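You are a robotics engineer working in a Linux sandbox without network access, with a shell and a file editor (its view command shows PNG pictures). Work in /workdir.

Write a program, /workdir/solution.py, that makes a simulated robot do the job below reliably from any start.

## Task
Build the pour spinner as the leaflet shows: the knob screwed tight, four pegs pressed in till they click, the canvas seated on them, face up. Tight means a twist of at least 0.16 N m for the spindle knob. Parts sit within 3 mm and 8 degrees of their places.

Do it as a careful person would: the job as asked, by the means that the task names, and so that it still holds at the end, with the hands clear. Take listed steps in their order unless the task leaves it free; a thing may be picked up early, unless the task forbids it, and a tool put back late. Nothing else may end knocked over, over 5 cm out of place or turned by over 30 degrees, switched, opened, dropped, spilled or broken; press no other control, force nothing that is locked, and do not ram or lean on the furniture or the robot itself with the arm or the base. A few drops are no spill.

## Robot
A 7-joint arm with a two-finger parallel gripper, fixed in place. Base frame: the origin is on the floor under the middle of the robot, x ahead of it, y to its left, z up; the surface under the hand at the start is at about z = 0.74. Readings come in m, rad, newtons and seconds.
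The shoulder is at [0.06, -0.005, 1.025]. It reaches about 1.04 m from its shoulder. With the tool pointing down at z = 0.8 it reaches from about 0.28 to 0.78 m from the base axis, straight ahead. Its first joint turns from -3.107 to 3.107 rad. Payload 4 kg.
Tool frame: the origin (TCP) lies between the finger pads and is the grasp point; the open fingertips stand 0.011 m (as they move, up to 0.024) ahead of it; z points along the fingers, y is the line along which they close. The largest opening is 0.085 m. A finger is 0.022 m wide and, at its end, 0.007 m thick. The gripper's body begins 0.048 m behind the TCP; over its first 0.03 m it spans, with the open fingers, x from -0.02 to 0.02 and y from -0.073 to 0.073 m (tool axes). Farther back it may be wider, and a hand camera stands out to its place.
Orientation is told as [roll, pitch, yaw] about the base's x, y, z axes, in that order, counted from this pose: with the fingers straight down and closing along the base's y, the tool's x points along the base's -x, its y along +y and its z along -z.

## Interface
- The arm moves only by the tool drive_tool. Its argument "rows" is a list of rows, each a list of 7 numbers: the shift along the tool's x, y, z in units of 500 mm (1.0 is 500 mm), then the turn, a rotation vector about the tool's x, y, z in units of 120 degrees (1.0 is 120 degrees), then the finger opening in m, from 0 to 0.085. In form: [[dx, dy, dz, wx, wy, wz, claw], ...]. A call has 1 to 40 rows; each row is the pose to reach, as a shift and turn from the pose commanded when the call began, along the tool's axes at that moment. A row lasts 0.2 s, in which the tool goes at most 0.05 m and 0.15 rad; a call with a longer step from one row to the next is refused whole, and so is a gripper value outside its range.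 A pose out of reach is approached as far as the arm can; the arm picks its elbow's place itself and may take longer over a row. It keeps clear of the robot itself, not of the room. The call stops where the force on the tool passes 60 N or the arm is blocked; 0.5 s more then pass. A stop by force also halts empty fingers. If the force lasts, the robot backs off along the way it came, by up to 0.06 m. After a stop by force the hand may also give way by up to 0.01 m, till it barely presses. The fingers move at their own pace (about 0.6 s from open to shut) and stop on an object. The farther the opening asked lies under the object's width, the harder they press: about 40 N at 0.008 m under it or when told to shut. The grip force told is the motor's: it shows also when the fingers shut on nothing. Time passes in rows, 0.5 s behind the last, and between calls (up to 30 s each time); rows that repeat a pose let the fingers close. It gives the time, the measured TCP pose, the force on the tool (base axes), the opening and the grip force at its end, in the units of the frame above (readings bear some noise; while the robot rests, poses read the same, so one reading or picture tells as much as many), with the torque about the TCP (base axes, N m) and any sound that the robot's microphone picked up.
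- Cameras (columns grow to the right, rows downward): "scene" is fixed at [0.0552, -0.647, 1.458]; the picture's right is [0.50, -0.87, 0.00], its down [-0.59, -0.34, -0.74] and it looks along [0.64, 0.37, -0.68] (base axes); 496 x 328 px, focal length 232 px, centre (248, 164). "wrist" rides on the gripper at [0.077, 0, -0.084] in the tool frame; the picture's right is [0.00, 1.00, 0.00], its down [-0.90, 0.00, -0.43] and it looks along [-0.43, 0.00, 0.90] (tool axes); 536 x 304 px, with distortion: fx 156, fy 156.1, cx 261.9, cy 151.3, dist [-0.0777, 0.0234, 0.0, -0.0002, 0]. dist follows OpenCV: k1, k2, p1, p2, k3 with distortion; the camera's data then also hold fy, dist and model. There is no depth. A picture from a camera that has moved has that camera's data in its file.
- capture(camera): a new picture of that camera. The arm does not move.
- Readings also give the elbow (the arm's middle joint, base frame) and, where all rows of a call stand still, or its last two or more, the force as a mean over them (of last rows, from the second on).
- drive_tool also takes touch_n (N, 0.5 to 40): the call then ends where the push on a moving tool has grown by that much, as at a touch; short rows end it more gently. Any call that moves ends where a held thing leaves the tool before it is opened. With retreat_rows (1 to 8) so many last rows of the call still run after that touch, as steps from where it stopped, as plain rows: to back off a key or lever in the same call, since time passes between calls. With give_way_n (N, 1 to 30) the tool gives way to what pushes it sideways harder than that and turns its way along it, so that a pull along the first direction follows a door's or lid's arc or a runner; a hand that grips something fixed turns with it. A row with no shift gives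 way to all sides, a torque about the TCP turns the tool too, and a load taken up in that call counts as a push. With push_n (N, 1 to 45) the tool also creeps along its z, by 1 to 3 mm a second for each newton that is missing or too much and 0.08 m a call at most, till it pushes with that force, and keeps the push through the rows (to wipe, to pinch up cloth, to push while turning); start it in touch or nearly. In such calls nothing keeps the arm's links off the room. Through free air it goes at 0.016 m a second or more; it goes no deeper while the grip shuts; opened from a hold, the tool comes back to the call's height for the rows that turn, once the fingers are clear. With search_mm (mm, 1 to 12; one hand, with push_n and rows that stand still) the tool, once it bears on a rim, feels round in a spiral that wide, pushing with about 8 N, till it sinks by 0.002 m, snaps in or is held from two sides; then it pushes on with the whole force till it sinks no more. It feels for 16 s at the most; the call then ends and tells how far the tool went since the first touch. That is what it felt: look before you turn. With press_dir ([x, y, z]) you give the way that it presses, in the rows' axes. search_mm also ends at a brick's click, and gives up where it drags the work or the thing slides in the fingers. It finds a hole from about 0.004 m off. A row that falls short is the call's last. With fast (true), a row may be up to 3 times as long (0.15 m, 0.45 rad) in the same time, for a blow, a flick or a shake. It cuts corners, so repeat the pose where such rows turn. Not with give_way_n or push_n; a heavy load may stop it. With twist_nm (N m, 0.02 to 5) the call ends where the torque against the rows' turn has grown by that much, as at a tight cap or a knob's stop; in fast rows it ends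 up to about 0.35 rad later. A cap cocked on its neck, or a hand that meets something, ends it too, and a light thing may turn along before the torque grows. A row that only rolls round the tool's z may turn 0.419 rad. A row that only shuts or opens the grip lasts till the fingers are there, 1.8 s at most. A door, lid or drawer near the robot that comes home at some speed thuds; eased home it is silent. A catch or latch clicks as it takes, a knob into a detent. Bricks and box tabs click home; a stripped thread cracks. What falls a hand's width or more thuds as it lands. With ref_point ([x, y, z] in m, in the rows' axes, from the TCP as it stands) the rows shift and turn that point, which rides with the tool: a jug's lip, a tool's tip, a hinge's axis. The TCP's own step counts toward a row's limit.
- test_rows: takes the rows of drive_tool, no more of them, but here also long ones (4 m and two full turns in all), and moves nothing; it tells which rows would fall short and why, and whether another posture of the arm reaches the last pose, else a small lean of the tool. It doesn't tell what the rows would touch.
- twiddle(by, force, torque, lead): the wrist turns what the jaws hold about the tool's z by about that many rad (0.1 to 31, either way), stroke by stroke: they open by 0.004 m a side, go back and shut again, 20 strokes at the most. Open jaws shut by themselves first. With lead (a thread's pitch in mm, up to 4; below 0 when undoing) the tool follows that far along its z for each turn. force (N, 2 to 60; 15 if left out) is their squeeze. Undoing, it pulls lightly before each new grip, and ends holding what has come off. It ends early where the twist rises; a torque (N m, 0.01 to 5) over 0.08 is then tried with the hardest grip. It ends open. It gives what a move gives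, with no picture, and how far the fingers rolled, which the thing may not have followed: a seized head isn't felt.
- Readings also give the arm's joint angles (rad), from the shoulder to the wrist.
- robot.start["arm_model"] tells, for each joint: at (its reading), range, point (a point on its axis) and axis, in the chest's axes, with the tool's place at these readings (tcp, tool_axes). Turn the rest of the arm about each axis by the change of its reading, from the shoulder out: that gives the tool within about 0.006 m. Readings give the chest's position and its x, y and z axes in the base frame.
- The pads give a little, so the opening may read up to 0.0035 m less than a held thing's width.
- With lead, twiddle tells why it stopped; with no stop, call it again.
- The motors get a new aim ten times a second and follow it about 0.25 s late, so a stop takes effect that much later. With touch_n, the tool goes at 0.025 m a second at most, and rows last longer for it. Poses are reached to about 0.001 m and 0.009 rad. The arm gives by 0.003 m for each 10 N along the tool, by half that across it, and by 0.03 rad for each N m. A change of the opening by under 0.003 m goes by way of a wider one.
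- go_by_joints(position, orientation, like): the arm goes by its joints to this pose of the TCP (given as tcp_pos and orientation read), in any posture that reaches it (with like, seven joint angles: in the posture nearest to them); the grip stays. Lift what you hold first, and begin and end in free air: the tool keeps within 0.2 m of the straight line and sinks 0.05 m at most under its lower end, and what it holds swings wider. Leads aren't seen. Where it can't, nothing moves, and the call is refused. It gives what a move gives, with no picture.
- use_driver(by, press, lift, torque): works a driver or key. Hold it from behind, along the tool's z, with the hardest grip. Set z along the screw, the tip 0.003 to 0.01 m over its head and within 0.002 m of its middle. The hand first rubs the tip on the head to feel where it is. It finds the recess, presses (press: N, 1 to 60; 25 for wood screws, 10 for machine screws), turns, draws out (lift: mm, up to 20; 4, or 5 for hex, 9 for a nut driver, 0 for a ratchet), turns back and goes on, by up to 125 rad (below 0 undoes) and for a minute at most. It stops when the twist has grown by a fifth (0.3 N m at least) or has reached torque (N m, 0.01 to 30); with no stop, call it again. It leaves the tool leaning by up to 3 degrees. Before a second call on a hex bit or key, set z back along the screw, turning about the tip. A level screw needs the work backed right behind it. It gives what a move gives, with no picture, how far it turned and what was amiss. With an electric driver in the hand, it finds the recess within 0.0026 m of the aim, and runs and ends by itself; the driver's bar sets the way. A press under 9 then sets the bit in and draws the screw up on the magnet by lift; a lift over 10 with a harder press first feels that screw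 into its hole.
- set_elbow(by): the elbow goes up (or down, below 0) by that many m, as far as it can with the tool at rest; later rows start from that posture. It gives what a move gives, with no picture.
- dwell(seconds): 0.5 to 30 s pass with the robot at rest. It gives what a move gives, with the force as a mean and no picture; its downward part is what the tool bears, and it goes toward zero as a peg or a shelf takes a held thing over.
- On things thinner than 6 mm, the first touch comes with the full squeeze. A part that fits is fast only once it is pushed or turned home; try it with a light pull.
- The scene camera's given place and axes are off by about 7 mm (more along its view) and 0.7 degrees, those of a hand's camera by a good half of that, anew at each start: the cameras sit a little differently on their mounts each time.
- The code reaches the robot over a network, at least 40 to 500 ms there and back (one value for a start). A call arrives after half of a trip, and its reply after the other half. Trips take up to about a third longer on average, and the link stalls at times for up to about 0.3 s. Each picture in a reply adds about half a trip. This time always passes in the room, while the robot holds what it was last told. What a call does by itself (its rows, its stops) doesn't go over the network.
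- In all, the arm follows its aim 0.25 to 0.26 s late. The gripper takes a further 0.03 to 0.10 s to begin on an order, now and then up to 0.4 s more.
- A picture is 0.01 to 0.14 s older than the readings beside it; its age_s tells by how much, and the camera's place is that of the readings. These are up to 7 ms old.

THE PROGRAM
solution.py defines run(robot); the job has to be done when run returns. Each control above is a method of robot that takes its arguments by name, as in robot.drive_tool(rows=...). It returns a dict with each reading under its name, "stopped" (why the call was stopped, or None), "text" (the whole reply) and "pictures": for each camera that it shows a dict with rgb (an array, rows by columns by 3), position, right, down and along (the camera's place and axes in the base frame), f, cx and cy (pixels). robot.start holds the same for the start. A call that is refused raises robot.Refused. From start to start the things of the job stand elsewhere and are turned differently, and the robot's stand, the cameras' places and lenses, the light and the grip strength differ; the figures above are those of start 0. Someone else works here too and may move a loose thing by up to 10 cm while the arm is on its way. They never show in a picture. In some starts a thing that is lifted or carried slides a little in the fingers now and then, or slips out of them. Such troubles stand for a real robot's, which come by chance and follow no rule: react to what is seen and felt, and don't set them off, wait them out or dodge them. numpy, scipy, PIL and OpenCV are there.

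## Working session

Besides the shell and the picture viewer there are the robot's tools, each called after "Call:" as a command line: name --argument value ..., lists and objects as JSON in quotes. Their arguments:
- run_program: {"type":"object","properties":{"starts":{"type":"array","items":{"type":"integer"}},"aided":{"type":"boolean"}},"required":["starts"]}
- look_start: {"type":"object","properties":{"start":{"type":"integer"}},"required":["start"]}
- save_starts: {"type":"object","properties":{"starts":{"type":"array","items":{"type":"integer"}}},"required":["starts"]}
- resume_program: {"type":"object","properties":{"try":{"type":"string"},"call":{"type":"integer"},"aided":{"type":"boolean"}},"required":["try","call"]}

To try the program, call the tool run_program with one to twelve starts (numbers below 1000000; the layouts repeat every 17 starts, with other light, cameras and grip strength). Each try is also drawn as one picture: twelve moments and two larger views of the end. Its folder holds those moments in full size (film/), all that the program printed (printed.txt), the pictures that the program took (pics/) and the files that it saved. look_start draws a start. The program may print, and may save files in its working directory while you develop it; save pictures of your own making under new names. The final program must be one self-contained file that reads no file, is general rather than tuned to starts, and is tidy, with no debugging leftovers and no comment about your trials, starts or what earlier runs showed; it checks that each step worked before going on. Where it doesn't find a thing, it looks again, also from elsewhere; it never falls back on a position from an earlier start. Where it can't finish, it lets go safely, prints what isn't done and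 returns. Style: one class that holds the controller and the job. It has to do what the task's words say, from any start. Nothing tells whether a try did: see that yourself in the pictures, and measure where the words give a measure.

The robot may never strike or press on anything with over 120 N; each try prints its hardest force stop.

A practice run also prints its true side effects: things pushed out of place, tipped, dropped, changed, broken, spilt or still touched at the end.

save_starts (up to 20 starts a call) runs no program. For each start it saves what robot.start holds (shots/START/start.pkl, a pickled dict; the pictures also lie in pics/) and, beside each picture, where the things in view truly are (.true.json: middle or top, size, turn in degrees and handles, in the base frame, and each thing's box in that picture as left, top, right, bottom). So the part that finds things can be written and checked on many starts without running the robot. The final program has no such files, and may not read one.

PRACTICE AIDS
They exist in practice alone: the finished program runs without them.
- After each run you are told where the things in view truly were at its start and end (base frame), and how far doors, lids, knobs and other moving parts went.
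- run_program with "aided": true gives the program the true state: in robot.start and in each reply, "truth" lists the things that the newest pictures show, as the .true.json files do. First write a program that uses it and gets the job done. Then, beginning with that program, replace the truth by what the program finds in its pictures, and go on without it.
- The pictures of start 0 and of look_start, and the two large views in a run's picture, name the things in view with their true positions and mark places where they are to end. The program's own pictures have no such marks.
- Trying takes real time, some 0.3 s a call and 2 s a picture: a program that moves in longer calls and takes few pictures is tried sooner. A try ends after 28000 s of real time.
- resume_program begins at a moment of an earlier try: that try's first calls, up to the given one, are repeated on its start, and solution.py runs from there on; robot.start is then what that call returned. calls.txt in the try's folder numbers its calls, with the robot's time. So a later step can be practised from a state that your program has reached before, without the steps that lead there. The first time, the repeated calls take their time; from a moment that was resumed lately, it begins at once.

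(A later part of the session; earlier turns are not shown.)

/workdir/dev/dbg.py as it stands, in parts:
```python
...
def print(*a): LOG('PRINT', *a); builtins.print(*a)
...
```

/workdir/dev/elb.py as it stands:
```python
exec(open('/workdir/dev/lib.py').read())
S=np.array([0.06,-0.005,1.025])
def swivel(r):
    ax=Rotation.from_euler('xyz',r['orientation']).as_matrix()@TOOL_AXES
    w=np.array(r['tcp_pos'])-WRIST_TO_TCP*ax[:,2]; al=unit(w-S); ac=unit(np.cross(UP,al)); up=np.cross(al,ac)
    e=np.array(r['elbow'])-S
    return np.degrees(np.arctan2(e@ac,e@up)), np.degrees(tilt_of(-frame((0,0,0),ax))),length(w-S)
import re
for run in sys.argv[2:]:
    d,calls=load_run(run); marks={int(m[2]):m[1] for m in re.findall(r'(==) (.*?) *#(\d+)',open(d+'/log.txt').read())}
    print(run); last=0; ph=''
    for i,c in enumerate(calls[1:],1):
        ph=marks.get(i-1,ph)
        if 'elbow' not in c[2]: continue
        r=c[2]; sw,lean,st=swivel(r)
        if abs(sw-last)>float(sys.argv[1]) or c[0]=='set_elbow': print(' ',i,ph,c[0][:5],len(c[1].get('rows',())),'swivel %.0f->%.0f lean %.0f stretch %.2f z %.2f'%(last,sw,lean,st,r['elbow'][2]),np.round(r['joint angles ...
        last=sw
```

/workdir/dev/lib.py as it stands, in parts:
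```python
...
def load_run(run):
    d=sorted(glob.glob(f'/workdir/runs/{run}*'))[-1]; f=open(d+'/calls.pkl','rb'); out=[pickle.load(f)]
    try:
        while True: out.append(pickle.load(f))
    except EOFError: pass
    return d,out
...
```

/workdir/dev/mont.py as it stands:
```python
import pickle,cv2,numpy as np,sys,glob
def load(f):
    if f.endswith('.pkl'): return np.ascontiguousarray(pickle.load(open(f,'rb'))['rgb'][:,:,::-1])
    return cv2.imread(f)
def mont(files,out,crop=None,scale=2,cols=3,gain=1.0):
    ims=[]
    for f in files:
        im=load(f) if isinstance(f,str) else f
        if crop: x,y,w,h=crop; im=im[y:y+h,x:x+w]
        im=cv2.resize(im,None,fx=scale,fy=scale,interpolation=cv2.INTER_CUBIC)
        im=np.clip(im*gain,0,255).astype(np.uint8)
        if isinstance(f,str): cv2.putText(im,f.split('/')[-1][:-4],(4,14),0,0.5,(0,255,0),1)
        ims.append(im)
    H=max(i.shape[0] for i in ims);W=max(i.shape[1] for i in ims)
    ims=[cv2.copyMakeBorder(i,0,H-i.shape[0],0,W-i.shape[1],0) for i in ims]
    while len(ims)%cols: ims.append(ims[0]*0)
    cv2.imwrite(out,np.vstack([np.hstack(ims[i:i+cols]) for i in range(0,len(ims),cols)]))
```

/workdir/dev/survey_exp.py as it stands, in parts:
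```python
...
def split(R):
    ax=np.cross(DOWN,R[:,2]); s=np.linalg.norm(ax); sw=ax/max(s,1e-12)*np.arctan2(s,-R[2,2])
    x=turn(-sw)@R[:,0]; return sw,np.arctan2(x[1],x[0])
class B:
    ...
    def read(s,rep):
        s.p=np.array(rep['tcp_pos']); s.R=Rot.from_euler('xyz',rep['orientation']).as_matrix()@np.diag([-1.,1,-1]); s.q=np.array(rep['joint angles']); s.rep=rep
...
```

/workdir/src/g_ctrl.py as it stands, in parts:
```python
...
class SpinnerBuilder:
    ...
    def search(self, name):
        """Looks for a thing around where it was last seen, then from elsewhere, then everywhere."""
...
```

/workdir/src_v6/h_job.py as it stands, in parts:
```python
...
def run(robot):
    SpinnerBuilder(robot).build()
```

Call:
run_program --starts '[0,1,4,10,11,14,16,13]' --aided true

```text
start 0: the program ran to its end; ended at 318 s after 167 calls; force stops 0; side effects: none; picture: runs/031_start0/film.png
truly, at the start (base frame, m): ball bearing middle [0.501, 0.108, 0.745], turned -154.0 degrees; hub disc middle [0.684, -0.111, 0.747], turned -69.0 degrees; brass collar middle [0.331, -0.234, 0.745], turned 91.0 degrees; blue spinner arm middle [0.771, 0.033, 0.747], turned -102.0 degrees; orange spinner arm middle [0.519, -0.042, 0.747], turned 103.0 degrees; square canvas middle [0.719, -0.624, 0.788], turned -89.0 degrees; canvas peg middle [0.486, -0.575, 0.767], turned -162.0 degrees; canvas peg middle [0.371, -0.54, 0.75], turned 111.0 degrees; canvas peg middle [0.388, -0.355, 0.767], turned 135.0 degrees; canvas peg middle [0.451, -0.349, 0.767], turned -141.0 degrees; spindle knob middle [0.654, 0.019, 0.749], turned 99.0 degrees; spinner base middle [0.621, -0.32, 0.785], turned -90.0 degrees
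truly, at the end (base frame, m): ball bearing middle [0.505, 0.092, 0.745], turned -162.0 degrees; hub disc middle [0.66, -0.154, 0.747], turned 58.0 degrees; brass collar middle [0.598, -0.311, 0.763], turned 109.0 degrees; blue spinner arm middle [0.666, -0.249, 0.77], turned 129.0 degrees; orange spinner arm middle [0.582, -0.247, 0.771], turned 83.0 degrees; square canvas middle [0.642, -0.417, 0.78], turned -132.0 degrees; canvas peg middle [0.486, -0.575, 0.767], turned -162.0 degrees; canvas peg middle [0.371, -0.54, 0.75], turned 111.0 degrees; canvas peg middle [0.388, -0.355, 0.767], turned 135.0 degrees; canvas peg middle [0.451, -0.349, 0.767], turned -141.0 degrees; spindle knob middle [0.694, -0.08, 0.749], turned 51.0 degrees; spinner base middle [0.621, -0.32, 0.785], turned -90.0 degrees; pour spinner leaflet middle [0.874, -0.291, 0.873], turned -91.0 degrees; peg rack middle [0.475, -0.498, 0.748], turned -91.0 degrees; canvas rest middle [0.719, -0.624, 0.76], turned -89.0 degrees
Not fitted: bearing, hub, blue arm, orange arm, collar, knob, peg 1, peg 2, peg 3, peg 4, canvas

start 1: the program ran to its end; ended at 406 s after 238 calls; force stops 0; side effects: none; picture: runs/031_start1/film.png
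truly, at the start (base frame, m): ball bearing middle [0.474, -0.147, 0.745], turned -57.0 degrees; hub disc middle [0.348, -0.086, 0.747], turned 93.0 degrees; brass collar middle [0.657, -0.133, 0.745], turned -20.0 degrees; blue spinner arm middle [0.611, -0.191, 0.747], turned -1.0 degrees; orange spinner arm middle [0.641, -0.011, 0.747], turned 80.0 degrees; square canvas middle [0.672, -0.743, 0.788], turned -97.0 degrees; canvas peg middle [0.393, -0.524, 0.767], turned 2.0 degrees; canvas peg middle [0.696, -0.623, 0.767], turned -118.0 degrees; canvas peg middle [0.338, -0.574, 0.767], turned -3.0 degrees; canvas peg middle [0.362, -0.431, 0.767], turned -117.0 degrees; spindle knob middle [0.717, -0.037, 0.749], turned 9.0 degrees; spinner base middle [0.621, -0.37, 0.785], turned -90.0 degrees
truly, at the end (base frame, m): ball bearing middle [0.517, -0.218, 0.745], turned 32.0 degrees; hub disc middle [0.405, -0.153, 0.747], turned 20.0 degrees; brass collar middle [0.657, -0.133, 0.745], turned -20.0 degrees; blue spinner arm middle [0.615, -0.274, 0.772], turned -31.0 degrees; orange spinner arm middle [0.658, -0.171, 0.747], turned 5.0 degrees; square canvas middle [0.671, -0.756, 0.788], turned -100.0 degrees; canvas peg middle [0.393, -0.524, 0.767], turned 2.0 degrees; canvas peg middle [0.696, -0.623, 0.767], turned -118.0 degrees; canvas peg middle [0.338, -0.574, 0.767], turned -3.0 degrees; canvas peg middle [0.362, -0.431, 0.767], turned -117.0 degrees; spindle knob middle [0.633, -0.344, 0.766], turned -20.0 degrees; peg rack middle [0.606, -0.56, 0.748], turned -90.0 degrees; canvas rest middle [0.672, -0.743, 0.76], turned -97.0 degrees; spinner base middle [0.621, -0.37, 0.785], turned -90.0 degrees; pink squeeze bottle middle [0.916,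 -0.73, 0.819], turned -90.0 degrees; pour spinner leaflet middle [0.869, -0.402, 0.873], turned -90.0 degrees
Not fitted: bearing, hub, blue arm, orange arm, collar, knob, peg 1, peg 2, peg 3, peg 4, canvas

start 4: the program ran to its end; ended at 336 s after 172 calls; force stops 0; side effects: none; picture: runs/031_start4/film.png
truly, at the start (base frame, m): ball bearing middle [0.84, 0.095, 0.745], turned -86.0 degrees; hub disc middle [0.653, -0.128, 0.747], turned -88.0 degrees; brass collar middle [0.575, 0.015, 0.745], turned -152.0 degrees; blue spinner arm middle [0.612, -0.048, 0.747], turned 169.0 degrees; orange spinner arm middle [0.426, -0.119, 0.747], turned 63.0 degrees; square canvas middle [0.636, -0.603, 0.788], turned -94.0 degrees; canvas peg middle [0.422, -0.517, 0.767], turned 179.0 degrees; canvas peg middle [0.399, -0.288, 0.767], turned -52.0 degrees; canvas peg middle [0.365, -0.414, 0.767], turned -97.0 degrees; canvas peg middle [0.598, -0.483, 0.767], turned -55.0 degrees; spindle knob middle [0.744, 0.07, 0.749], turned 11.0 degrees; spinner base middle [0.621, -0.32, 0.785], turned -90.0 degrees
truly, at the end (base frame, m): ball bearing middle [0.695, -0.202, 0.757], turned -29.0 degrees; hub disc middle [0.647, -0.166, 0.747], turned -89.0 degrees; brass collar middle [0.629, -0.167, 0.759], turned 53.0 degrees; blue spinner arm middle [0.618, -0.222, 0.773], turned 127.0 degrees; orange spinner arm middle [0.585, -0.265, 0.774], turned -29.0 degrees; square canvas middle [0.644, -0.591, 0.788], turned -87.0 degrees; canvas peg middle [0.422, -0.517, 0.767], turned 179.0 degrees; canvas peg middle [0.399, -0.288, 0.767], turned -52.0 degrees; canvas peg middle [0.365, -0.414, 0.767], turned -97.0 degrees; canvas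 peg middle [0.598, -0.483, 0.767], turned -55.0 degrees; spindle knob middle [0.633, -0.308, 0.791], turned -29.0 degrees; canvas rest middle [0.636, -0.603, 0.76], turned -94.0 degrees; peg rack middle [0.606, -0.51, 0.748], turned -90.0 degrees; spinner base middle [0.621, -0.32, 0.785], turned -90.0 degrees; pink squeeze bottle middle [0.916, -0.68, 0.819], turned -90.0 degrees; pour spinner leaflet middle [0.873, -0.26, 0.873], turned -87.0 degrees
Not fitted: bearing, hub, blue arm, orange arm, collar, knob, peg 1, peg 2, peg 3, peg 4, canvas

start 10: the program ran to its end; ended at 348 s after 187 calls; force stops 0; side effects: none; picture: runs/031_start10/film.png
truly, at the start (base frame, m): ball bearing middle [0.475, 0.1, 0.745], turned 141.0 degrees; hub disc middle [0.583, 0.268, 0.747], turned -112.0 degrees; brass collar middle [0.44, 0.292, 0.745], turned 116.0 degrees; blue spinner arm middle [0.652, 0.144, 0.747], turned -8.0 degrees; orange spinner arm middle [0.728, 0.219, 0.747], turned -167.0 degrees; square canvas middle [0.564, -0.44, 0.788], turned -72.0 degrees; canvas peg middle [0.747, -0.264, 0.767], turned -42.0 degrees; canvas peg middle [0.824, -0.313, 0.767], turned 143.0 degrees; canvas peg middle [0.694, -0.319, 0.767], turned 169.0 degrees; canvas peg middle [0.454, -0.199, 0.767], turned 131.0 degrees; spindle knob middle [0.47, 0.186, 0.749], turned 72.0 degrees; peg rack middle [0.606, -0.26, 0.748], turned -90.0 degrees; canvas rest middle [0.564, -0.44, 0.76], turned -72.0 degrees; spinner base middle [0.621, -0.07, 0.785], turned -90.0 degrees
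truly, at the end (base frame, m): ball bearing middle [0.567, 0.021, 0.755], turned 166.0 degrees; hub disc middle [0.578, -0.11, 0.757], turned 56.0 degrees; brass collar middle [0.585, 0.002, 0.761], turned 7.0 degrees; blue spinner arm middle [0.6, -0.081, 0.766], turned -54.0 degrees; orange spinner arm middle [0.652, 0.002, 0.769], turned 132.0 degrees; square canvas middle [0.562, -0.441, 0.788], turned -73.0 degrees; canvas peg middle [0.747, -0.264, 0.767], turned -42.0 degrees; canvas peg middle [0.824, -0.313, 0.767], turned 143.0 degrees; canvas peg middle [0.694, -0.319, 0.767], turned 169.0 degrees; canvas peg middle [0.454, -0.199, 0.767], turned 131.0 degrees; spindle knob middle [0.553, -0.156, 0.762], turned -108.0 degrees; canvas rest middle [0.564, -0.44, 0.76], turned -72.0 degrees; peg rack middle [0.606, -0.26, 0.748], turned -90.0 degrees; pink squeeze bottle middle [0.916, -0.43, 0.819], turned -90.0 degrees; spinner base middle [0.621, -0.07, 0.785], turned -90.0 degrees
Not fitted: bearing, hub, blue arm, orange arm, collar, knob, peg 1, peg 2, peg 3, peg 4, canvas

start 11: the program ran to its end; ended at 444 s after 244 calls; force stops 0; side effects: none; picture: runs/031_start11/film.png
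truly, at the start (base frame, m): ball bearing middle [0.492, -0.127, 0.745], turned -37.0 degrees; hub disc middle [0.616, -0.041, 0.747], turned -166.0 degrees; brass collar middle [0.487, -0.012, 0.745], turned 155.0 degrees; blue spinner arm middle [0.653, -0.176, 0.747], turned 25.0 degrees; orange spinner arm middle [0.533, 0.074, 0.747], turned 149.0 degrees; square canvas middle [0.601, -0.71, 0.788], turned -119.0 degrees; canvas peg middle [0.339, -0.487, 0.767], turned -76.0 degrees; canvas peg middle [0.405, -0.452, 0.767], turned -2.0 degrees; canvas peg middle [0.418, -0.306, 0.767], turned -122.0 degrees; canvas peg middle [0.738, -0.603, 0.767], turned -153.0 degrees; spindle knob middle [0.381, -0.249, 0.749], turned 63.0 degrees
truly, at the end (base frame, m): ball bearing middle [0.605, -0.34, 0.761], turned 85.0 degrees; hub disc middle [0.636, -0.144, 0.747], turned -139.0 degrees; blue spinner arm middle [0.653, -0.177, 0.747], turned 25.0 degrees; orange spinner arm middle [0.6, -0.268, 0.779], turned 108.0 degrees; square canvas middle [0.588, -0.732, 0.788], turned -121.0 degrees; canvas peg middle [0.339, -0.487, 0.767], turned -76.0 degrees; canvas peg middle [0.405, -0.452, 0.767], turned -2.0 degrees; canvas peg middle [0.418, -0.306, 0.767], turned -122.0 degrees; canvas peg middle [0.738, -0.603, 0.767], turned -153.0 degrees; spindle knob middle [0.575, -0.324, 0.767], turned -6.0 degrees; canvas rest middle [0.601, -0.71, 0.76], turned -119.0 degrees; peg rack middle [0.606, -0.56, 0.748], turned -90.0 degrees; spinner base middle [0.621, -0.37, 0.785], turned -90.0 degrees; pink squeeze bottle middle [0.916, -0.73, 0.819], turned -90.0 degrees; pour spinner leaflet middle [0.89, -0.37, 0.873], turned -90.0 degrees
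Not fitted: bearing, hub, blue arm, orange arm, collar, knob, peg 1, peg 2, peg 3, peg 4, canvas

start 14: the program ran to its end; ended at 324 s after 158 calls; force stops 0; side effects: none; picture: runs/031_start14/film.png
truly, at the start (base frame, m): ball bearing middle [0.717, -0.108, 0.745], turned -166.0 degrees; hub disc middle [0.616, 0.045, 0.747], turned 96.0 degrees; brass collar middle [0.723, -0.021, 0.745], turned -58.0 degrees; blue spinner arm middle [0.449, 0.089, 0.747], turned 40.0 degrees; orange spinner arm middle [0.565, -0.05, 0.747], turned -25.0 degrees; square canvas middle [0.608, -0.698, 0.788], turned -116.0 degrees; canvas peg middle [0.454, -0.384, 0.767], turned 139.0 degrees; canvas peg middle [0.696, -0.547, 0.75], turned 170.0 degrees; canvas peg middle [0.485, -0.561, 0.767], turned -150.0 degrees; canvas peg middle [0.818, -0.571, 0.767], turned -133.0 degrees; spindle knob middle [0.635, -0.149, 0.749], turned -69.0 degrees; spinner base middle [0.621, -0.32, 0.785], turned -90.0 degrees; blue squeeze bottle middle [0.906, 0.04, 0.819], turned -90.0 degrees
truly, at the end (base frame, m): ball bearing middle [0.613, -0.26, 0.755], turned -169.0 degrees; hub disc middle [0.587, -0.247, 0.767], turned 3.0 degrees; brass collar middle [0.621, -0.293, 0.762], turned -113.0 degrees; blue spinner arm middle [0.548, -0.264, 0.772], turned -81.0 degrees; orange spinner arm middle [0.579, -0.304, 0.769], turned -81.0 degrees; square canvas middle [0.595, -0.651, 0.779], turned -125.0 degrees; canvas peg middle [0.454, -0.384, 0.767], turned 139.0 degrees; canvas peg middle [0.696, -0.547, 0.75], turned 170.0 degrees; canvas peg middle [0.485, -0.561, 0.767], turned -150.0 degrees; canvas peg middle [0.818, -0.571, 0.767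], turned -133.0 degrees; spindle knob middle [0.624, -0.229, 0.762], turned 45.0 degrees; peg rack middle [0.611, -0.501, 0.748], turned -88.0 degrees; canvas rest middle [0.608, -0.698, 0.76], turned -116.0 degrees; spinner base middle [0.621, -0.32, 0.785], turned -90.0 degrees; pink squeeze bottle middle [0.916, -0.68, 0.819], turned -90.0 degrees; pour spinner leaflet middle [0.879, -0.313, 0.873], turned -94.0 degrees
Not fitted: bearing, hub, blue arm, orange arm, collar, knob, peg 1, peg 2, peg 3, peg 4, canvas

start 16: the program ran to its end; ended at 348 s after 174 calls; force stops 0; side effects: none; picture: runs/031_start16/film.png
truly, at the start (base frame, m): ball bearing middle [0.689, 0.08, 0.745], turned 143.0 degrees; hub disc middle [0.769, -0.018, 0.747], turned 65.0 degrees; brass collar middle [0.547, 0.107, 0.745], turned 163.0 degrees; blue spinner arm middle [0.406, 0.018, 0.747], turned -144.0 degrees; orange spinner arm middle [0.79, 0.272, 0.747], turned 174.0 degrees; square canvas middle [0.716, -0.541, 0.788], turned -107.0 degrees; canvas peg middle [0.429, -0.427, 0.767], turned -124.0 degrees; canvas peg middle [0.393, -0.295, 0.767], turned -152.0 degrees; canvas peg middle [0.503, -0.167, 0.767], turned 156.0 degrees; canvas peg middle [0.485, -0.281, 0.767], turned -166.0 degrees; spindle knob middle [0.553, 0.022, 0.749], turned -95.0 degrees; spinner base middle [0.671, -0.22, 0.785], turned -90.0 degrees
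truly, at the end (base frame, m): ball bearing middle [0.684, -0.189, 0.761], turned 142.0 degrees; hub disc middle [0.712, -0.118, 0.77], turned 80.0 degrees; brass collar middle [0.642, -0.224, 0.761], turned 123.0 degrees; blue spinner arm middle [0.583, -0.137, 0.778], turned 139.0 degrees; orange spinner arm middle [0.714, -0.043, 0.747], turned 161.0 degrees; square canvas middle [0.679, -0.387, 0.772], turned -120.0 degrees; canvas peg middle [0.429, -0.427, 0.767], turned -124.0 degrees; canvas peg middle [0.393, -0.295, 0.767], turned -152.0 degrees; canvas peg middle [0.503, -0.167, 0.767], turned 156.0 degrees; canvas peg middle [0.485, -0.281, 0.767], turned -166.0 degrees; spindle knob middle [0.654, -0.134, 0.759], turned 66.0 degrees; peg rack middle [0.656, -0.41, 0.748], turned -90.0 degrees; spinner base middle [0.671, -0.22, 0.785], turned -90.0 degrees; canvas rest middle [0.716, -0.541, 0.76], turned -107.0 degrees; pour spinner leaflet middle [0.932, -0.203, 0.873], turned -87.0 degrees; pink squeeze bottle middle [0.966, -0.58, 0.819], turned -90.0 degrees
Not fitted: bearing, hub, blue arm, orange arm, collar, knob, peg 1, peg 2, peg 3, peg 4, canvas

start 13: the program ran to its end; ended at 455 s after 237 calls; force stops 0; side effects: none; picture: runs/031_start13/film.png
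truly, at the start (base frame, m): ball bearing middle [0.511, 0.199, 0.745], turned -115.0 degrees; hub disc middle [0.627, 0.242, 0.747], turned -168.0 degrees; brass collar middle [0.356, 0.031, 0.745], turned 11.0 degrees; blue spinner arm middle [0.399, -0.072, 0.747], turned 40.0 degrees; orange spinner arm middle [0.602, 0.003, 0.747], turned 43.0 degrees; square canvas middle [0.685, -0.598, 0.788], turned -84.0 degrees; canvas peg middle [0.485, -0.41, 0.767], turned -102.0 degrees; canvas peg middle [0.635, -0.386, 0.767], turned 58.0 degrees; canvas peg middle [0.67, -0.397, 0.75], turned -86.0 degrees; canvas peg middle [0.451, -0.236, 0.767], turned -29.0 degrees; spindle knob middle [0.749, 0.003, 0.749], turned 178.0 degrees
truly, at the end (base frame, m): ball bearing middle [0.608, -0.19, 0.761], turned -153.0 degrees; hub disc middle [0.616, -0.029, 0.747], turned -85.0 degrees; blue spinner arm middle [0.567, -0.186, 0.77], turned -68.0 degrees; orange spinner arm middle [0.598, 0.006, 0.747], turned 42.0 degrees; square canvas middle [0.68, -0.607, 0.788], turned -91.0 degrees; canvas peg middle [0.485, -0.41, 0.767], turned -102.0 degrees; canvas peg middle [0.635, -0.386, 0.767], turned 58.0 degrees; canvas peg middle [0.67, -0.397, 0.75], turned -86.0 degrees; canvas peg middle [0.451, -0.236, 0.767], turned -29.0 degrees; spindle knob middle [0.704, -0.034, 0.749], turned 159.0 degrees; canvas rest middle [0.685, -0.598, 0.76], turned -84.0 degrees; peg rack middle [0.662, -0.45, 0.748], turned -56.0 degrees; pink squeeze bottle middle [0.916, -0.58, 0.819], turned -90.0 degrees; pour spinner leaflet middle [0.883, -0.271, 0.873], turned -89.0 degrees; spinner base middle [0.621, -0.22, 0.785], turned -90.0 degrees
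Not fitted: bearing, hub, blue arm, orange arm, collar, knob, peg 1, peg 2, peg 3, peg 4, canvas
```

```bash
cd /workdir; for d in runs/031_*; do echo "-- $d"; grep -h -e LANDED -e SKIP -e REFUSED -e PRINT $d/log.txt | grep -v "Not fitted" | cut -c1-110; done; cat > dev/elb2.py <<'E'
exec(open('/workdir/dev/elb.py').read().split('import re')[0])
import re
for d in sorted(glob.glob(f'runs/{sys.argv[1]}*')):
    log=open(d+'/log.txt').read(); m=re.search(r'== lay_canvas canvas #(\d+)',log)
    _,calls=load_run(d[5:]); k=int(m[1]) if m else 0
    A=[c[2] for c in calls[1:] if 'elbow' in c[2]]
    R=[c[2] for c in calls[k+1:] if 'elbow' in c[2]]
    J=np.array([r['joint angles'] for r in R]); sw=np.array([swivel(r)[0] for r in R]); z=np.array([r['elbow'][2] for r in R])
    print(d[5:],'lay',int(d.split('start')[1])%17,'sw0 %4.0f'%sw[0],'| max|j5| %.1f  max sw %4.0f  min z %.2f (all %.2f)'%(abs(J[:,4]).max(),sw[abs(sw).argmax()],z.min(),min(r['elbow'][2] for r in A)), 'joints',log.count('== by_joints'),'elbow',sum(c[0]=='set_elbow' for c in calls[1:]),'reach',log.count('out of reach'),'leant',log.count('leant'),'refused',log.count('REFUSED'))
E
python3 dev/elb2.py 031
```

```text
-- runs/031_start0
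SKIP bearing the bearing slipped out of the fingers
LANDED hub [([0.66, -0.154, 0.747], 58.0, 180)]
LANDED blue arm [([0.666, -0.249, 0.77], 129.0, 10)]
LANDED orange arm [([0.584, -0.246, 0.771], 85.0, 10)]
LANDED collar [([0.598, -0.311, 0.763], 109.0, 46)]
LANDED knob [([0.694, -0.08, 0.749], 51.0, 180)]
LANDED canvas [([0.642, -0.417, 0.78], -132.0, 0)]
-- runs/031_start1
LANDED bearing [([0.517, -0.218, 0.745], 32.0, 180)]
LANDED hub [([0.405, -0.153, 0.747], 20.0, 0)]
LANDED blue arm [([0.615, -0.274, 0.772], -31.0, 12)]
LANDED orange arm [([0.654, -0.169, 0.747], 5.0, 0)]
SKIP collar the collar could not be taken up
LANDED knob [([0.633, -0.344, 0.766], -20.0, 135)]
LANDED canvas [([0.671, -0.756, 0.788], -100.0, 0)]
-- runs/031_start10
LANDED bearing [([0.567, 0.021, 0.755], 166.0, 0)]
LANDED hub [([0.578, -0.11, 0.757], 56.0, 180)]
LANDED blue arm [([0.601, -0.081, 0.766], -54.0, 156)]
LANDED orange arm [([0.652, 0.002, 0.769], 132.0, 9)]
LANDED collar [([0.585, 0.002, 0.761], 7.0, 146)]
LANDED knob [([0.553, -0.156, 0.762], -108.0, 154)]
LANDED canvas [([0.562, -0.441, 0.788], -73.0, 0)]
-- runs/031_start11
LANDED bearing [([0.605, -0.34, 0.761], 85.0, 160)]
LANDED hub [([0.632, -0.147, 0.754], -146.0, 163)]
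SKIP blue arm the blue arm could not be taken up
LANDED orange arm [([0.6, -0.269, 0.779], 107.0, 0)]
LANDED collar [([0.537, -0.3, 0.762], 153.0, 90)]
LANDED knob [([0.575, -0.324, 0.767], -6.0, 94)]
LANDED canvas [([0.588, -0.732, 0.788], -121.0, 0)]
-- runs/031_start13
LANDED bearing [([0.606, -0.195, 0.763], -151.0, 27)]
LANDED hub [([0.608, -0.024, 0.756], -82.0, 159)]
LANDED blue arm [([0.567, -0.186, 0.77], -68.0, 8)]
SKIP orange arm the orange arm could not be taken up
LANDED collar [([0.59, -0.16, 0.755], 7.0, 180)]
LANDED knob [([0.704, -0.034, 0.749], 159.0, 0)]
LANDED canvas [([0.68, -0.607, 0.788], -91.0, 0)]
-- runs/031_start14
LANDED bearing [([0.613, -0.26, 0.755], -169.0, 180)]
LANDED hub [([0.591, -0.245, 0.765], 15.0, 160)]
LANDED blue arm [([0.55, -0.263, 0.772], -79.0, 169)]
LANDED orange arm [([0.579, -0.304, 0.769], -81.0, 154)]
LANDED collar [([0.621, -0.293, 0.762], -113.0, 39)]
LANDED knob [([0.624, -0.229, 0.762], 45.0, 161)]
LANDED canvas [([0.595, -0.651, 0.779], -125.0, 18)]
-- runs/031_start16
LANDED bearing [([0.674, -0.191, 0.762], 140.0, 27)]
LANDED hub [([0.712, -0.118, 0.77], 80.0, 35)]
LANDED blue arm [([0.583, -0.137, 0.778], 139.0, 14)]
LANDED orange arm [([0.714, -0.043, 0.747], 161.0, 180)]
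LANDED collar [([0.642, -0.224, 0.761], 123.0, 147)]
LANDED knob [([0.654, -0.134, 0.759], 66.0, 180)]
LANDED canvas [([0.679, -0.387, 0.772], -120.0, 11)]
-- runs/031_start4
LANDED bearing [([0.695, -0.202, 0.757], -29.0, 90)]
SKIP hub the hub slipped out of the fingers
LANDED blue arm [([0.617, -0.222, 0.773], 125.0, 11)]
LANDED orange arm [([0.584, -0.265, 0.774], -29.0, 88)]
LANDED collar [([0.629, -0.167, 0.759], 53.0, 180)]
LANDED knob [([0.633, -0.308, 0.791], -29.0, 112)]
LANDED canvas [([0.644, -0.591, 0.788], -87.0, 0)]
031_start0 lay 0 sw0  -16 | max|j5| 1.5  max sw   88  min z 0.94 (all 0.94) joints 1 elbow 1 reach 1 leant 0 refused 0Traceback (most recent call last):
  File "/workdir/dev/elb2.py", line 9, in <module>
    print(d[5:],'lay',int(d.split('start')[1])%17,'sw0 %4.0f'%sw[0],'| max|j5| %.1f  max sw %4.0f  min z %.2f (all %.2f)'%(abs(J[:,4]).max(),sw[abs(sw).argmax()],z.min(),min(r['elbow'][2] for r in A)), 'joints',log.count('== by_joints'),'elbow',sum(c[0]=='set_elbow' for c in calls[1:]),'reach',log.count('out of reach'),'leant',log.count('leant'),'refused',log.count('REFUSED'))
                                                              ~~^^^
IndexError: index 0 is out of bounds for axis 0 with size 0
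```

```bash
cd /workdir; ls -la runs/031_start1/calls.pkl runs/031_start0/calls.pkl runs/029_start127/calls.pkl;  python3 - <<'E'
exec(open('/workdir/dev/lib.py').read())
for s in (0,1,4,10,11,13,14,16):
    d=f'runs/031_start{s}'; f=open(d+'/calls.pkl','rb'); n=0
    try:
        while True: pickle.load(f); n+=1
    except EOFError: print(s,n)
E
sed -i 's/_,calls=load_run(d\[5:\])/_,calls=load_run(d[5:]+"$")/' dev/elb2.py; python3 - <<'E'
s=open('/workdir/dev/lib.py').read()
s=s.replace("d=sorted(glob.glob(f'/workdir/runs/{run}*'))[-1]","d=sorted(glob.glob(f'/workdir/runs/{run.rstrip(\"$\")}')or glob.glob(f'/workdir/runs/{run}*'))[-1]")
open('/workdir/dev/lib.py','w').write(s)
E
python3 dev/elb2.py 031; for s in 1 11 13; do grep -e 'grip ' -e confirm -e grasp -e SKIP runs/031_start$s/log.txt | grep -B5 SKIP | cut -c1-150; done
```

```text
-rw-r--r-- 1 agent agent 69098202 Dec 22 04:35 runs/029_start127/calls.pkl
-rw-r--r-- 1 agent agent 19124552 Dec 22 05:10 runs/031_start0/calls.pkl
-rw-r--r-- 1 agent agent 27638236 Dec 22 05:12 runs/031_start1/calls.pkl
0 168
1 239
4 173
10 188
11 245
13 238
14 159
16 175
031_start0 lay 0 sw0  -16 | max|j5| 1.5  max sw   88  min z 0.94 (all 0.94) joints 1 elbow 1 reach 1 leant 0 refused 0
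031_start1 lay 1 sw0   -6 | max|j5| 0.5  max sw   93  min z 0.93 (all 0.93) joints 1 elbow 1 reach 1 leant 0 refused 0
031_start10 lay 10 sw0   -8 | max|j5| 1.8  max sw -106  min z 0.83 (all 0.83) joints 1 elbow 0 reach 0 leant 0 refused 0
031_start11 lay 11 sw0    9 | max|j5| 0.8  max sw  114  min z 0.84 (all 0.84) joints 2 elbow 1 reach 0 leant 0 refused 0
031_start13 lay 13 sw0   13 | max|j5| 2.0  max sw -113  min z 0.83 (all 0.83) joints 1 elbow 1 reach 1 leant 0 refused 0
031_start14 lay 14 sw0    4 | max|j5| 1.0  max sw  109  min z 0.87 (all 0.87) joints 1 elbow 1 reach 0 leant 0 refused 0
031_start16 lay 16 sw0   -7 | max|j5| 3.0  max sw   79  min z 0.99 (all 0.99) joints 2 elbow 1 reach 2 leant 0 refused 0
031_start4 lay 4 sw0    2 | max|j5| 3.1  max sw  111  min z 0.90 (all 0.90) joints 2 elbow 0 reach 1 leant 0 refused 0
  confirm True sup 0.78/137 collar true [0.657, -0.133, 0.745] err [0.8 1.1 0. ] tilt 0.0/0 
  grasp False w 0.0429 
  grip collar direct True cost 0.00 lean 0 open 0.043 posture [ 0.61  0.97 -0.04] 
  confirm True sup 0.79/136 collar true [0.657, -0.133, 0.745] err [0.4 0.9 0. ] tilt 0.0/0 
  grasp False w 0.0429 
SKIP collar the collar could not be taken up
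  confirm True sup 0.82/363 blue arm at [ 0.6527 -0.1772  0.7475] tilt 0.0 
  grasp False w 0.0382 
  grip blue arm direct True cost 0.03 lean 0 open 0.038 posture [0.6  0.93 0.75] 
  confirm True sup 0.83/363 blue arm true [0.653, -0.177, 0.747] err [-0.2 -0.7  0. ] tilt 0.0/0 yawerr -0.4 
  grasp False w 0.0382 
SKIP blue arm the blue arm could not be taken up
  confirm True sup 0.90/361 orange arm true [0.598, 0.005, 0.747] err [0.3 0.2 0. ] tilt 0.0/0 yawerr -0.1 
  grasp False w 0.0383 
  grip orange arm direct True cost 0.03 lean 0 open 0.038 posture [0.52 0.73 0.76] 
  confirm True sup 0.92/361 orange arm true [0.598, 0.006, 0.747] err [-0.6  0.6  0. ] tilt 0.0/0 yawerr -0.4 
  grasp False w 0.0383 
SKIP orange arm the orange arm could not be taken up
```

```bash
cd /workdir; cat > dev/elb3.py <<'E'
exec(open('/workdir/dev/elb.py').read().split('import re')[0])
import re
for run in sys.argv[1:]:
    d,calls=load_run(run); log=open(d+'/log.txt').read(); k=int(re.search(r'== lay_canvas canvas #(\d+)',log)[1])
    print(run); last=None
    for i,c in enumerate(calls[k+1:],k+1):
        if 'elbow' not in c[2]: continue
        r=c[2]; sw,lean,st=swivel(r)
        if last is None or np.abs(np.array(r['joint angles'])-last).max()>0.25: print(' ',i,c[0][:5],len(c[1].get('rows',())),'sw %.0f lean %.0f str %.2f z %.2f'%(sw,lean,st,r['elbow'][2]),np.round(r['joint angles'],1),np.round(r['tcp_pos'],2),'R' if 'out of reach' in r['text'] else '')
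        last=np.array(r['joint angles'])
        if c[0]=='go_by_joints' and i>k+14: break
E
python3 dev/elb3.py 031_start10 031_start11 031_start13 031_start4 031_start1
```

```text
031_start10
  160 drive 10 sw -8 lean 0 str 0.64 z 1.30 [-0.8  0.9 -0.2  1.   0.1  1.3 -0.1] [ 0.52 -0.41  0.91] 
  162 drive 19 sw -45 lean 72 str 0.34 z 1.13 [-1.9  1.3 -0.7  2.2  0.9 -0.7  1.8] [ 0.42 -0.39  0.81] 
  166 drive 3 sw -46 lean 83 str 0.36 z 1.07 [-1.7  1.5 -0.7  2.1  0.9 -1.   2.1] [ 0.47 -0.4   0.81] 
  169 drive 15 sw -15 lean 90 str 0.59 z 1.14 [ 0.5  1.3 -0.2  1.3 -1.8 -1.9  2. ] [0.59 0.02 0.88] 
  172 drive 20 sw 7 lean 77 str 0.36 z 1.35 [ 0.5  0.7  0.2  2.2 -1.5 -1.2 -0.4] [ 0.55 -0.13  0.98] 
  173 drive 20 sw -21 lean 77 str 0.28 z 1.35 [-1.1  0.7 -0.5  2.4 -0.  -1.2 -3.1] [ 0.54 -0.34  0.98] 
  174 drive 14 sw -105 lean 83 str 0.34 z 0.84 [-2.1  2.  -1.4  2.2 -0.1 -0.5 -2.8] [ 0.46 -0.4   0.85] 
  179 drive 3 sw -105 lean 82 str 0.28 z 0.98 [-2.1  1.7 -1.8  2.4 -0.6 -0.7 -2.7] [ 0.41 -0.38  1.02] 
  180 go_by 0 sw -5 lean 0 str 0.51 z 1.43 [-0.4  0.3 -0.3  1.6  0.1  1.2 -0.1] [ 0.46 -0.09  1.02] 
031_start11
  217 drive 10 sw 9 lean 26 str 0.69 z 1.23 [-0.9  1.1  0.2  0.7 -0.2  0.9  0.1] [ 0.53 -0.66  0.88] 
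  219 drive 10 sw 26 lean 60 str 0.50 z 1.23 [-0.4  1.1  0.6  1.7 -0.2 -0.5  0.5] [ 0.54 -0.58  0.82] 
  224 drive 4 sw 63 lean 79 str 0.54 z 1.04 [-0.1  1.5  1.   1.5 -0.7 -0.5  0.7] [ 0.57 -0.61  0.82] 
  227 drive 12 sw 114 lean 90 str 0.55 z 0.84 [ 0.7  2.   1.8  1.5 -0.6  0.8  0.2] [ 0.61 -0.27  0.88] 
  230 set_e 0 sw 61 lean 90 str 0.56 z 1.05 [ 0.6  1.5  1.   1.5  0.7  0.9 -0.7] [ 0.61 -0.26  0.88] 
  231 drive 12 sw 107 lean 79 str 0.53 z 0.88 [ 0.   1.9  1.7  1.6  0.6 -0.4 -1.1] [ 0.56 -0.61  0.86] 
  237 go_by 0 sw 7 lean 0 str 0.63 z 1.37 [-0.6  0.6  0.2  1.1 -0.1  1.4  0.1] [ 0.47 -0.37  1.02] 
031_start13
  209 drive 10 sw 13 lean 17 str 0.70 z 1.22 [-0.7  1.1  0.3  0.6 -0.3  1.2  0.1] [ 0.62 -0.54  0.89] 
  211 drive 16 sw -68 lean 75 str 0.49 z 1.03 [-1.7  1.6 -1.1  1.7  0.6 -0.4  2. ] [ 0.55 -0.52  0.81] 
  218 set_e 0 sw -8 lean 84 str 0.50 z 1.18 [-1.1  1.2 -0.1  1.6  0.7 -1.2  1.3] [ 0.6  -0.54  0.85] R
  219 drive 15 sw 7 lean 89 str 0.62 z 1.13 [ 0.4  1.3  0.2  1.2 -2.  -1.7  2.2] [ 0.63 -0.1   0.88] 
  222 drive 20 sw 13 lean 75 str 0.44 z 1.33 [ 0.3  0.8  0.4  1.9 -1.5 -1.  -0.2] [ 0.62 -0.25  0.98] 
  223 drive 20 sw -24 lean 76 str 0.39 z 1.32 [-1.1  0.8 -0.6  2.  -0.1 -0.9 -3. ] [ 0.6  -0.44  0.99] 
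  224 drive 14 sw -113 lean 85 str 0.51 z 0.83 [-1.7  2.1 -1.7  1.6 -0.2 -0.3 -2.7] [ 0.6  -0.54  0.85] 
  230 go_by 0 sw -6 lean 0 str 0.54 z 1.42 [-0.6  0.4 -0.2  1.5  0.1  1.3 -0.1] [ 0.46 -0.21  1.02] 
031_start4
  136 drive 8 sw 2 lean 18 str 0.70 z 1.23 [-0.8  1.1  0.1  0.6 -0.1  1.1  0. ] [ 0.57 -0.58  0.9 ] 
  138 drive 13 sw 22 lean 63 str 0.42 z 1.24 [-0.4  1.   0.5  2.   0.  -0.9  0.7] [ 0.54 -0.5   0.82] 
  144 drive 3 sw 35 lean 80 str 0.45 z 1.13 [-0.3  1.3  0.6  1.8 -0.4 -1.1  0.9] [ 0.56 -0.52  0.81] 
  148 drive 11 sw 30 lean 90 str 0.59 z 1.12 [ 0.5  1.3  0.6  1.3 -2.2 -1.3  2.3] [ 0.61 -0.21  0.88] 
  151 drive 20 sw 64 lean 83 str 0.48 z 1.11 [ 0.6  1.3  1.2  1.8 -2.3 -0.4 -0. ] [ 0.6  -0.33  0.94] 
  152 drive 20 sw 90 lean 80 str 0.42 z 1.00 [ 0.3  1.6  1.6  2.  -2.8  0.6 -2.2] [ 0.57 -0.46  0.94] 
  153 drive 13 sw 73 lean 80 str 0.43 z 1.09 [ 0.1  1.4  1.3  2.  -3.1  0.9 -3.1] [ 0.57 -0.52  0.94] R
  154 drive 20 sw 109 lean 80 str 0.44 z 0.91 [ 0.5  1.8  1.8  1.9 -1.9  0.5 -2. ] [ 0.59 -0.39  0.94] 
  155 drive 20 sw 111 lean 86 str 0.54 z 0.90 [ 0.7  1.9  1.8  1.6 -0.6  0.8 -0.7] [ 0.61 -0.26  0.94] 
  156 drive 10 sw 100 lean 90 str 0.59 z 0.90 [ 0.8  1.9  1.6  1.3 -0.3  1.  -0. ] [ 0.62 -0.21  0.88] 
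  158 go_by 0 sw 39 lean 81 str 0.43 z 1.28 [-0.1  0.9  0.9  1.9 -0.  -0.8  0.8] [ 0.57 -0.52  1.02] 
031_start1
  212 drive 11 sw -6 lean 43 str 0.65 z 1.22 [-0.9  1.1 -0.1  0.9  0.2  0.4 -0.1] [ 0.59 -0.68  0.86] 
  214 drive 11 sw 19 lean 66 str 0.54 z 1.20 [-0.7  1.1  0.4  1.5  0.4 -0.7  0.6] [ 0.57 -0.64  0.82] 
  218 drive 3 sw 32 lean 79 str 0.57 z 1.12 [-0.6  1.3  0.6  1.4 -0.  -0.9  0.8] [ 0.6  -0.66  0.82] 
  221 drive 14 sw 90 lean 90 str 0.67 z 0.94 [ 0.5  1.8  1.5  0.9 -0.1  1.4 -0.2] [ 0.64 -0.26  0.88] 
  224 set_e 0 sw 58 lean 90 str 0.68 z 1.01 [ 0.4  1.6  1.   0.8  0.4  1.5 -0.4] [ 0.65 -0.26  0.88] R
  225 drive 14 sw 93 lean 79 str 0.56 z 0.95 [-0.3  1.7  1.5  1.4  0.  -0.8 -0.3] [ 0.61 -0.66  0.86] 
  231 go_by 0 sw 7 lean 0 str 0.63 z 1.37 [-0.6  0.6  0.2  1.1 -0.1  1.4  0.1] [ 0.47 -0.37  1.02] 
```

```bash
cd /workdir; python3 dev/elb3.py 027_start123 027_start132 028_start103 031_start16 031_start0 | head -50; python3 - <<'E'
exec(open('/workdir/dev/lib.py').read())
d,calls=load_run('031_start13'); print(calls[218][2]['text']); print(calls[217][2]['tcp_pos'],calls[217][2]['time_s'])
print(calls[0]['arm_model']['range'])
E
```

```text
027_start123
  213 drive 4 sw 3 lean 0 str 0.65 z 1.31 [-0.5  0.8  0.1  1.  -0.1  1.3  0. ] [ 0.59 -0.31  0.93] 
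  215 drive 8 sw 3 lean 17 str 0.70 z 1.22 [-0.8  1.1  0.2  0.6 -0.2  1.2  0.1] [ 0.58 -0.58  0.9 ] 
  217 drive 13 sw 16 lean 63 str 0.41 z 1.25 [-0.5  1.   0.4  2.  -0.  -0.9  0.8] [ 0.53 -0.5   0.82] 
  223 drive 3 sw 27 lean 81 str 0.45 z 1.15 [-0.4  1.3  0.5  1.8 -0.4 -1.2  1. ] [ 0.56 -0.52  0.81] 
  226 drive 13 sw 19 lean 90 str 0.60 z 1.13 [ 0.4  1.3  0.4  1.2 -2.  -1.5  2.2] [ 0.62 -0.21  0.88] 
  234 drive 16 sw -22 lean 0 str 0.66 z 1.31 [-0.7  0.9 -0.5  0.9 -2.8 -1.5  3. ] [ 0.59 -0.31  0.96] 
  236 drive 5 sw -39 lean 0 str 0.69 z 1.29 [-0.7  0.9 -0.8  0.6 -2.6 -1.7  2.9] [ 0.59 -0.3   1.04] 
027_start132
  374 drive 4 sw -34 lean 0 str 0.61 z 1.31 [-0.7  0.8 -0.8  1.2  0.6  1.3 -0.4] [ 0.59 -0.21  0.93] 
  376 drive 10 sw -36 lean 17 str 0.70 z 1.20 [-0.9  1.2 -0.6  0.6  0.6  1.2 -0.2] [ 0.62 -0.54  0.89] 
  378 drive 13 sw -30 lean 60 str 0.45 z 1.23 [-1.1  1.1 -0.6  1.8  2.7  0.8 -1.2] [ 0.58 -0.5   0.82] 
  382 drive 3 sw -28 lean 79 str 0.48 z 1.14 [-1.   1.3 -0.5  1.7  3.   1.3 -1.2] [ 0.6  -0.53  0.81] 
  385 drive 16 sw -6 lean 90 str 0.56 z 1.16 [ 0.3  1.2 -0.1  1.4  1.4  1.8 -1.1] [ 0.59 -0.11  0.88] 
  393 drive 16 sw -20 lean 0 str 0.62 z 1.34 [-0.6  0.7 -0.4  1.1  0.3  1.3 -0.2] [ 0.59 -0.21  0.96] 
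028_start103
  510 drive 16 sw 14 lean 0 str 0.66 z 1.29 [-0.4  0.9  0.3  0.9 -0.3  1.4  0.1] [ 0.59 -0.34  0.93] 
  512 drive 11 sw 10 lean 43 str 0.65 z 1.22 [-0.8  1.1  0.2  1.  -0.4  0.4  0.3] [ 0.59 -0.68  0.86] 
  514 drive 11 sw -9 lean 66 str 0.54 z 1.21 [-1.   1.1 -0.1  1.5  0.2 -0.6  1.2] [ 0.57 -0.64  0.82] 
  518 drive 3 sw 0 lean 79 str 0.57 z 1.15 [-0.9  1.3  0.   1.4  0.  -0.9  1.3] [ 0.6  -0.66  0.82] 
  521 drive 16 sw 9 lean 90 str 0.66 z 1.10 [ 0.2  1.4  0.2  0.9 -1.9 -1.7  2.4] [ 0.64 -0.25  0.89] 
  527 drive 15 sw -30 lean 0 str 0.67 z 1.28 [-0.8  0.9 -0.6  0.8 -2.7 -1.5  2.9] [ 0.59 -0.35  0.96] 
  530 go_by 0 sw 3 lean 0 str 0.62 z 1.37 [-0.7  0.6  0.1  1.1 -0.1  1.4  0.1] [ 0.46 -0.36  1.02] 
031_start16
  140 drive 10 sw -7 lean 26 str 0.64 z 1.28 [-0.8  0.9 -0.1  1.   0.1  0.7 -0.1] [ 0.63 -0.51  0.88] 
  142 drive 10 sw 47 lean 56 str 0.50 z 1.19 [ 0.1  1.2  1.   1.7  0.4 -0.2 -0.3] [ 0.64 -0.43  0.83] 
  145 drive 4 sw 79 lean 74 str 0.53 z 1.00 [ 0.3  1.6  1.3  1.6  0.1 -0.1 -0.4] [ 0.66 -0.45  0.83] 
  149 set_e 0 sw 24 lean 74 str 0.53 z 1.21 [-0.1  1.1  0.5  1.6 -1.1 -0.7  1.6] [ 0.67 -0.45  0.87] R
  150 drive 12 sw 17 lean 90 str 0.62 z 1.12 [ 0.5  1.3  0.3  1.2 -2.  -1.5  2.3] [ 0.65 -0.12  0.88] 
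  153 drive 20 sw 38 lean 85 str 0.56 z 1.17 [ 0.6  1.2  0.7  1.4 -2.2 -1.1 -0. ] [ 0.65 -0.2   0.94] 
  154 drive 20 sw 67 lean 81 str 0.53 z 1.10 [ 0.6  1.4  1.2  1.6 -2.6 -0.5 -2.3] [ 0.66 -0.29  0.94] 
  155 drive 12 sw 77 lean 79 str 0.52 z 1.07 [ 0.6  1.4  1.4  1.6 -3.  -0.3 -3.1] [ 0.66 -0.33  0.94] R
  156 drive 20 sw 45 lean 83 str 0.55 z 1.17 [ 0.6  1.2  0.9  1.5 -2.2 -0.9 -1.2] [ 0.66 -0.24  0.94] 
  157 drive 20 sw 21 lean 88 str 0.59 z 1.19 [ 0.5  1.2  0.4  1.3 -2.  -1.4  1.4] [ 0.65 -0.15  0.94] 
  158 drive 9 sw 15 lean 90 str 0.62 z 1.13 [ 0.5  1.3  0.3  1.2 -2.  -1.6  2.3] [ 0.65 -0.12  0.88] 
  159 drive 4 sw 13 lean 89 str 0.60 z 1.23 [ 0.5  1.1  0.3  1.3 -1.9 -1.6  2.4] [ 0.65 -0.12  1.02] 
  160 go_by 0 sw 48 lean 79 str 0.52 z 1.23 [ 0.5  1.   1.   1.6  1.   0.5 -0.8] [ 0.66 -0.33  1.02] 
031_start0
  138 drive 9 sw -16 lean 26 str 0.68 z 1.23 [-0.8  1.1 -0.3  0.8  0.3  0.9 -0.1] [ 0.64 -0.55  0.88] 
  140 drive 12 sw 4 lean 60 str 0.51 z 1.25 [-0.8  1.   0.1  1.6  0.5 -0.6  0.6] [ 0.61 -0.54  0.82] 
  146 drive 4 sw 18 lean 76 str 0.51 z 1.18 [-0.6  1.2  0.4  1.6  0.1 -1.   0.9] [ 0.64 -0.56  0.83] 
  150 drive 12 sw 88 lean 90 str 0.64 z 0.95 [ 0.6  1.7  1.5  1.  -0.   1.3 -0.2] [ 0.63 -0.21  0.88] 
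  153 set_e 0 sw 5 lean 89 str 0.65 z 1.11 [ 0.2  1.4  0.1  1.   1.3  1.7 -0.8] [ 0.64 -0.22  0.88] R
  154 drive 4 sw 4 lean 78 str 0.55 z 1.21 [ 0.   1.1  0.1  1.5  1.5  1.3 -1. ] [ 0.64 -0.32  0.88] 
  160 go_by 0 sw -3 lean 0 str 0.60 z 1.39 [-0.7  0.5 -0.   1.2  0.   1.4 -0. ] [ 0.47 -0.32  1.02] 
time_s: 402.7
tcp_pos: [0.5968, -0.5366, 0.8493]
orientation: [1.47, 0.181, -2.004]
ft_force: [0.1, 0.3, -0.8]
moment: [0.04, 0.08, 0.01]
grip_width: 0.0112
gripper_force: 43.9
joint angles: [-1.098, 1.201, -0.12, 1.642, 0.681, -1.166, 1.29]
elbow: [0.2346, -0.3521, 1.1818]
out of reach, approached as far as the arm can: row 1
chest position: [0.0001, -0.0, 1.0248]
chest axes: [[1.0, 0.0, 0.0], [0.0, 1.0, 0.0], [0.0, 0.0, 1.0]]
[0.5966, -0.5364, 0.8491] 399.7
[[-3.05433, 3.05433], [-2.19911, 2.19911], [-3.05433, 3.05433], [0.03491, 2.53073], [-3.05433, 3.05433], [-2.04204, 2.04204], [-3.05433, 3.05433]]
```

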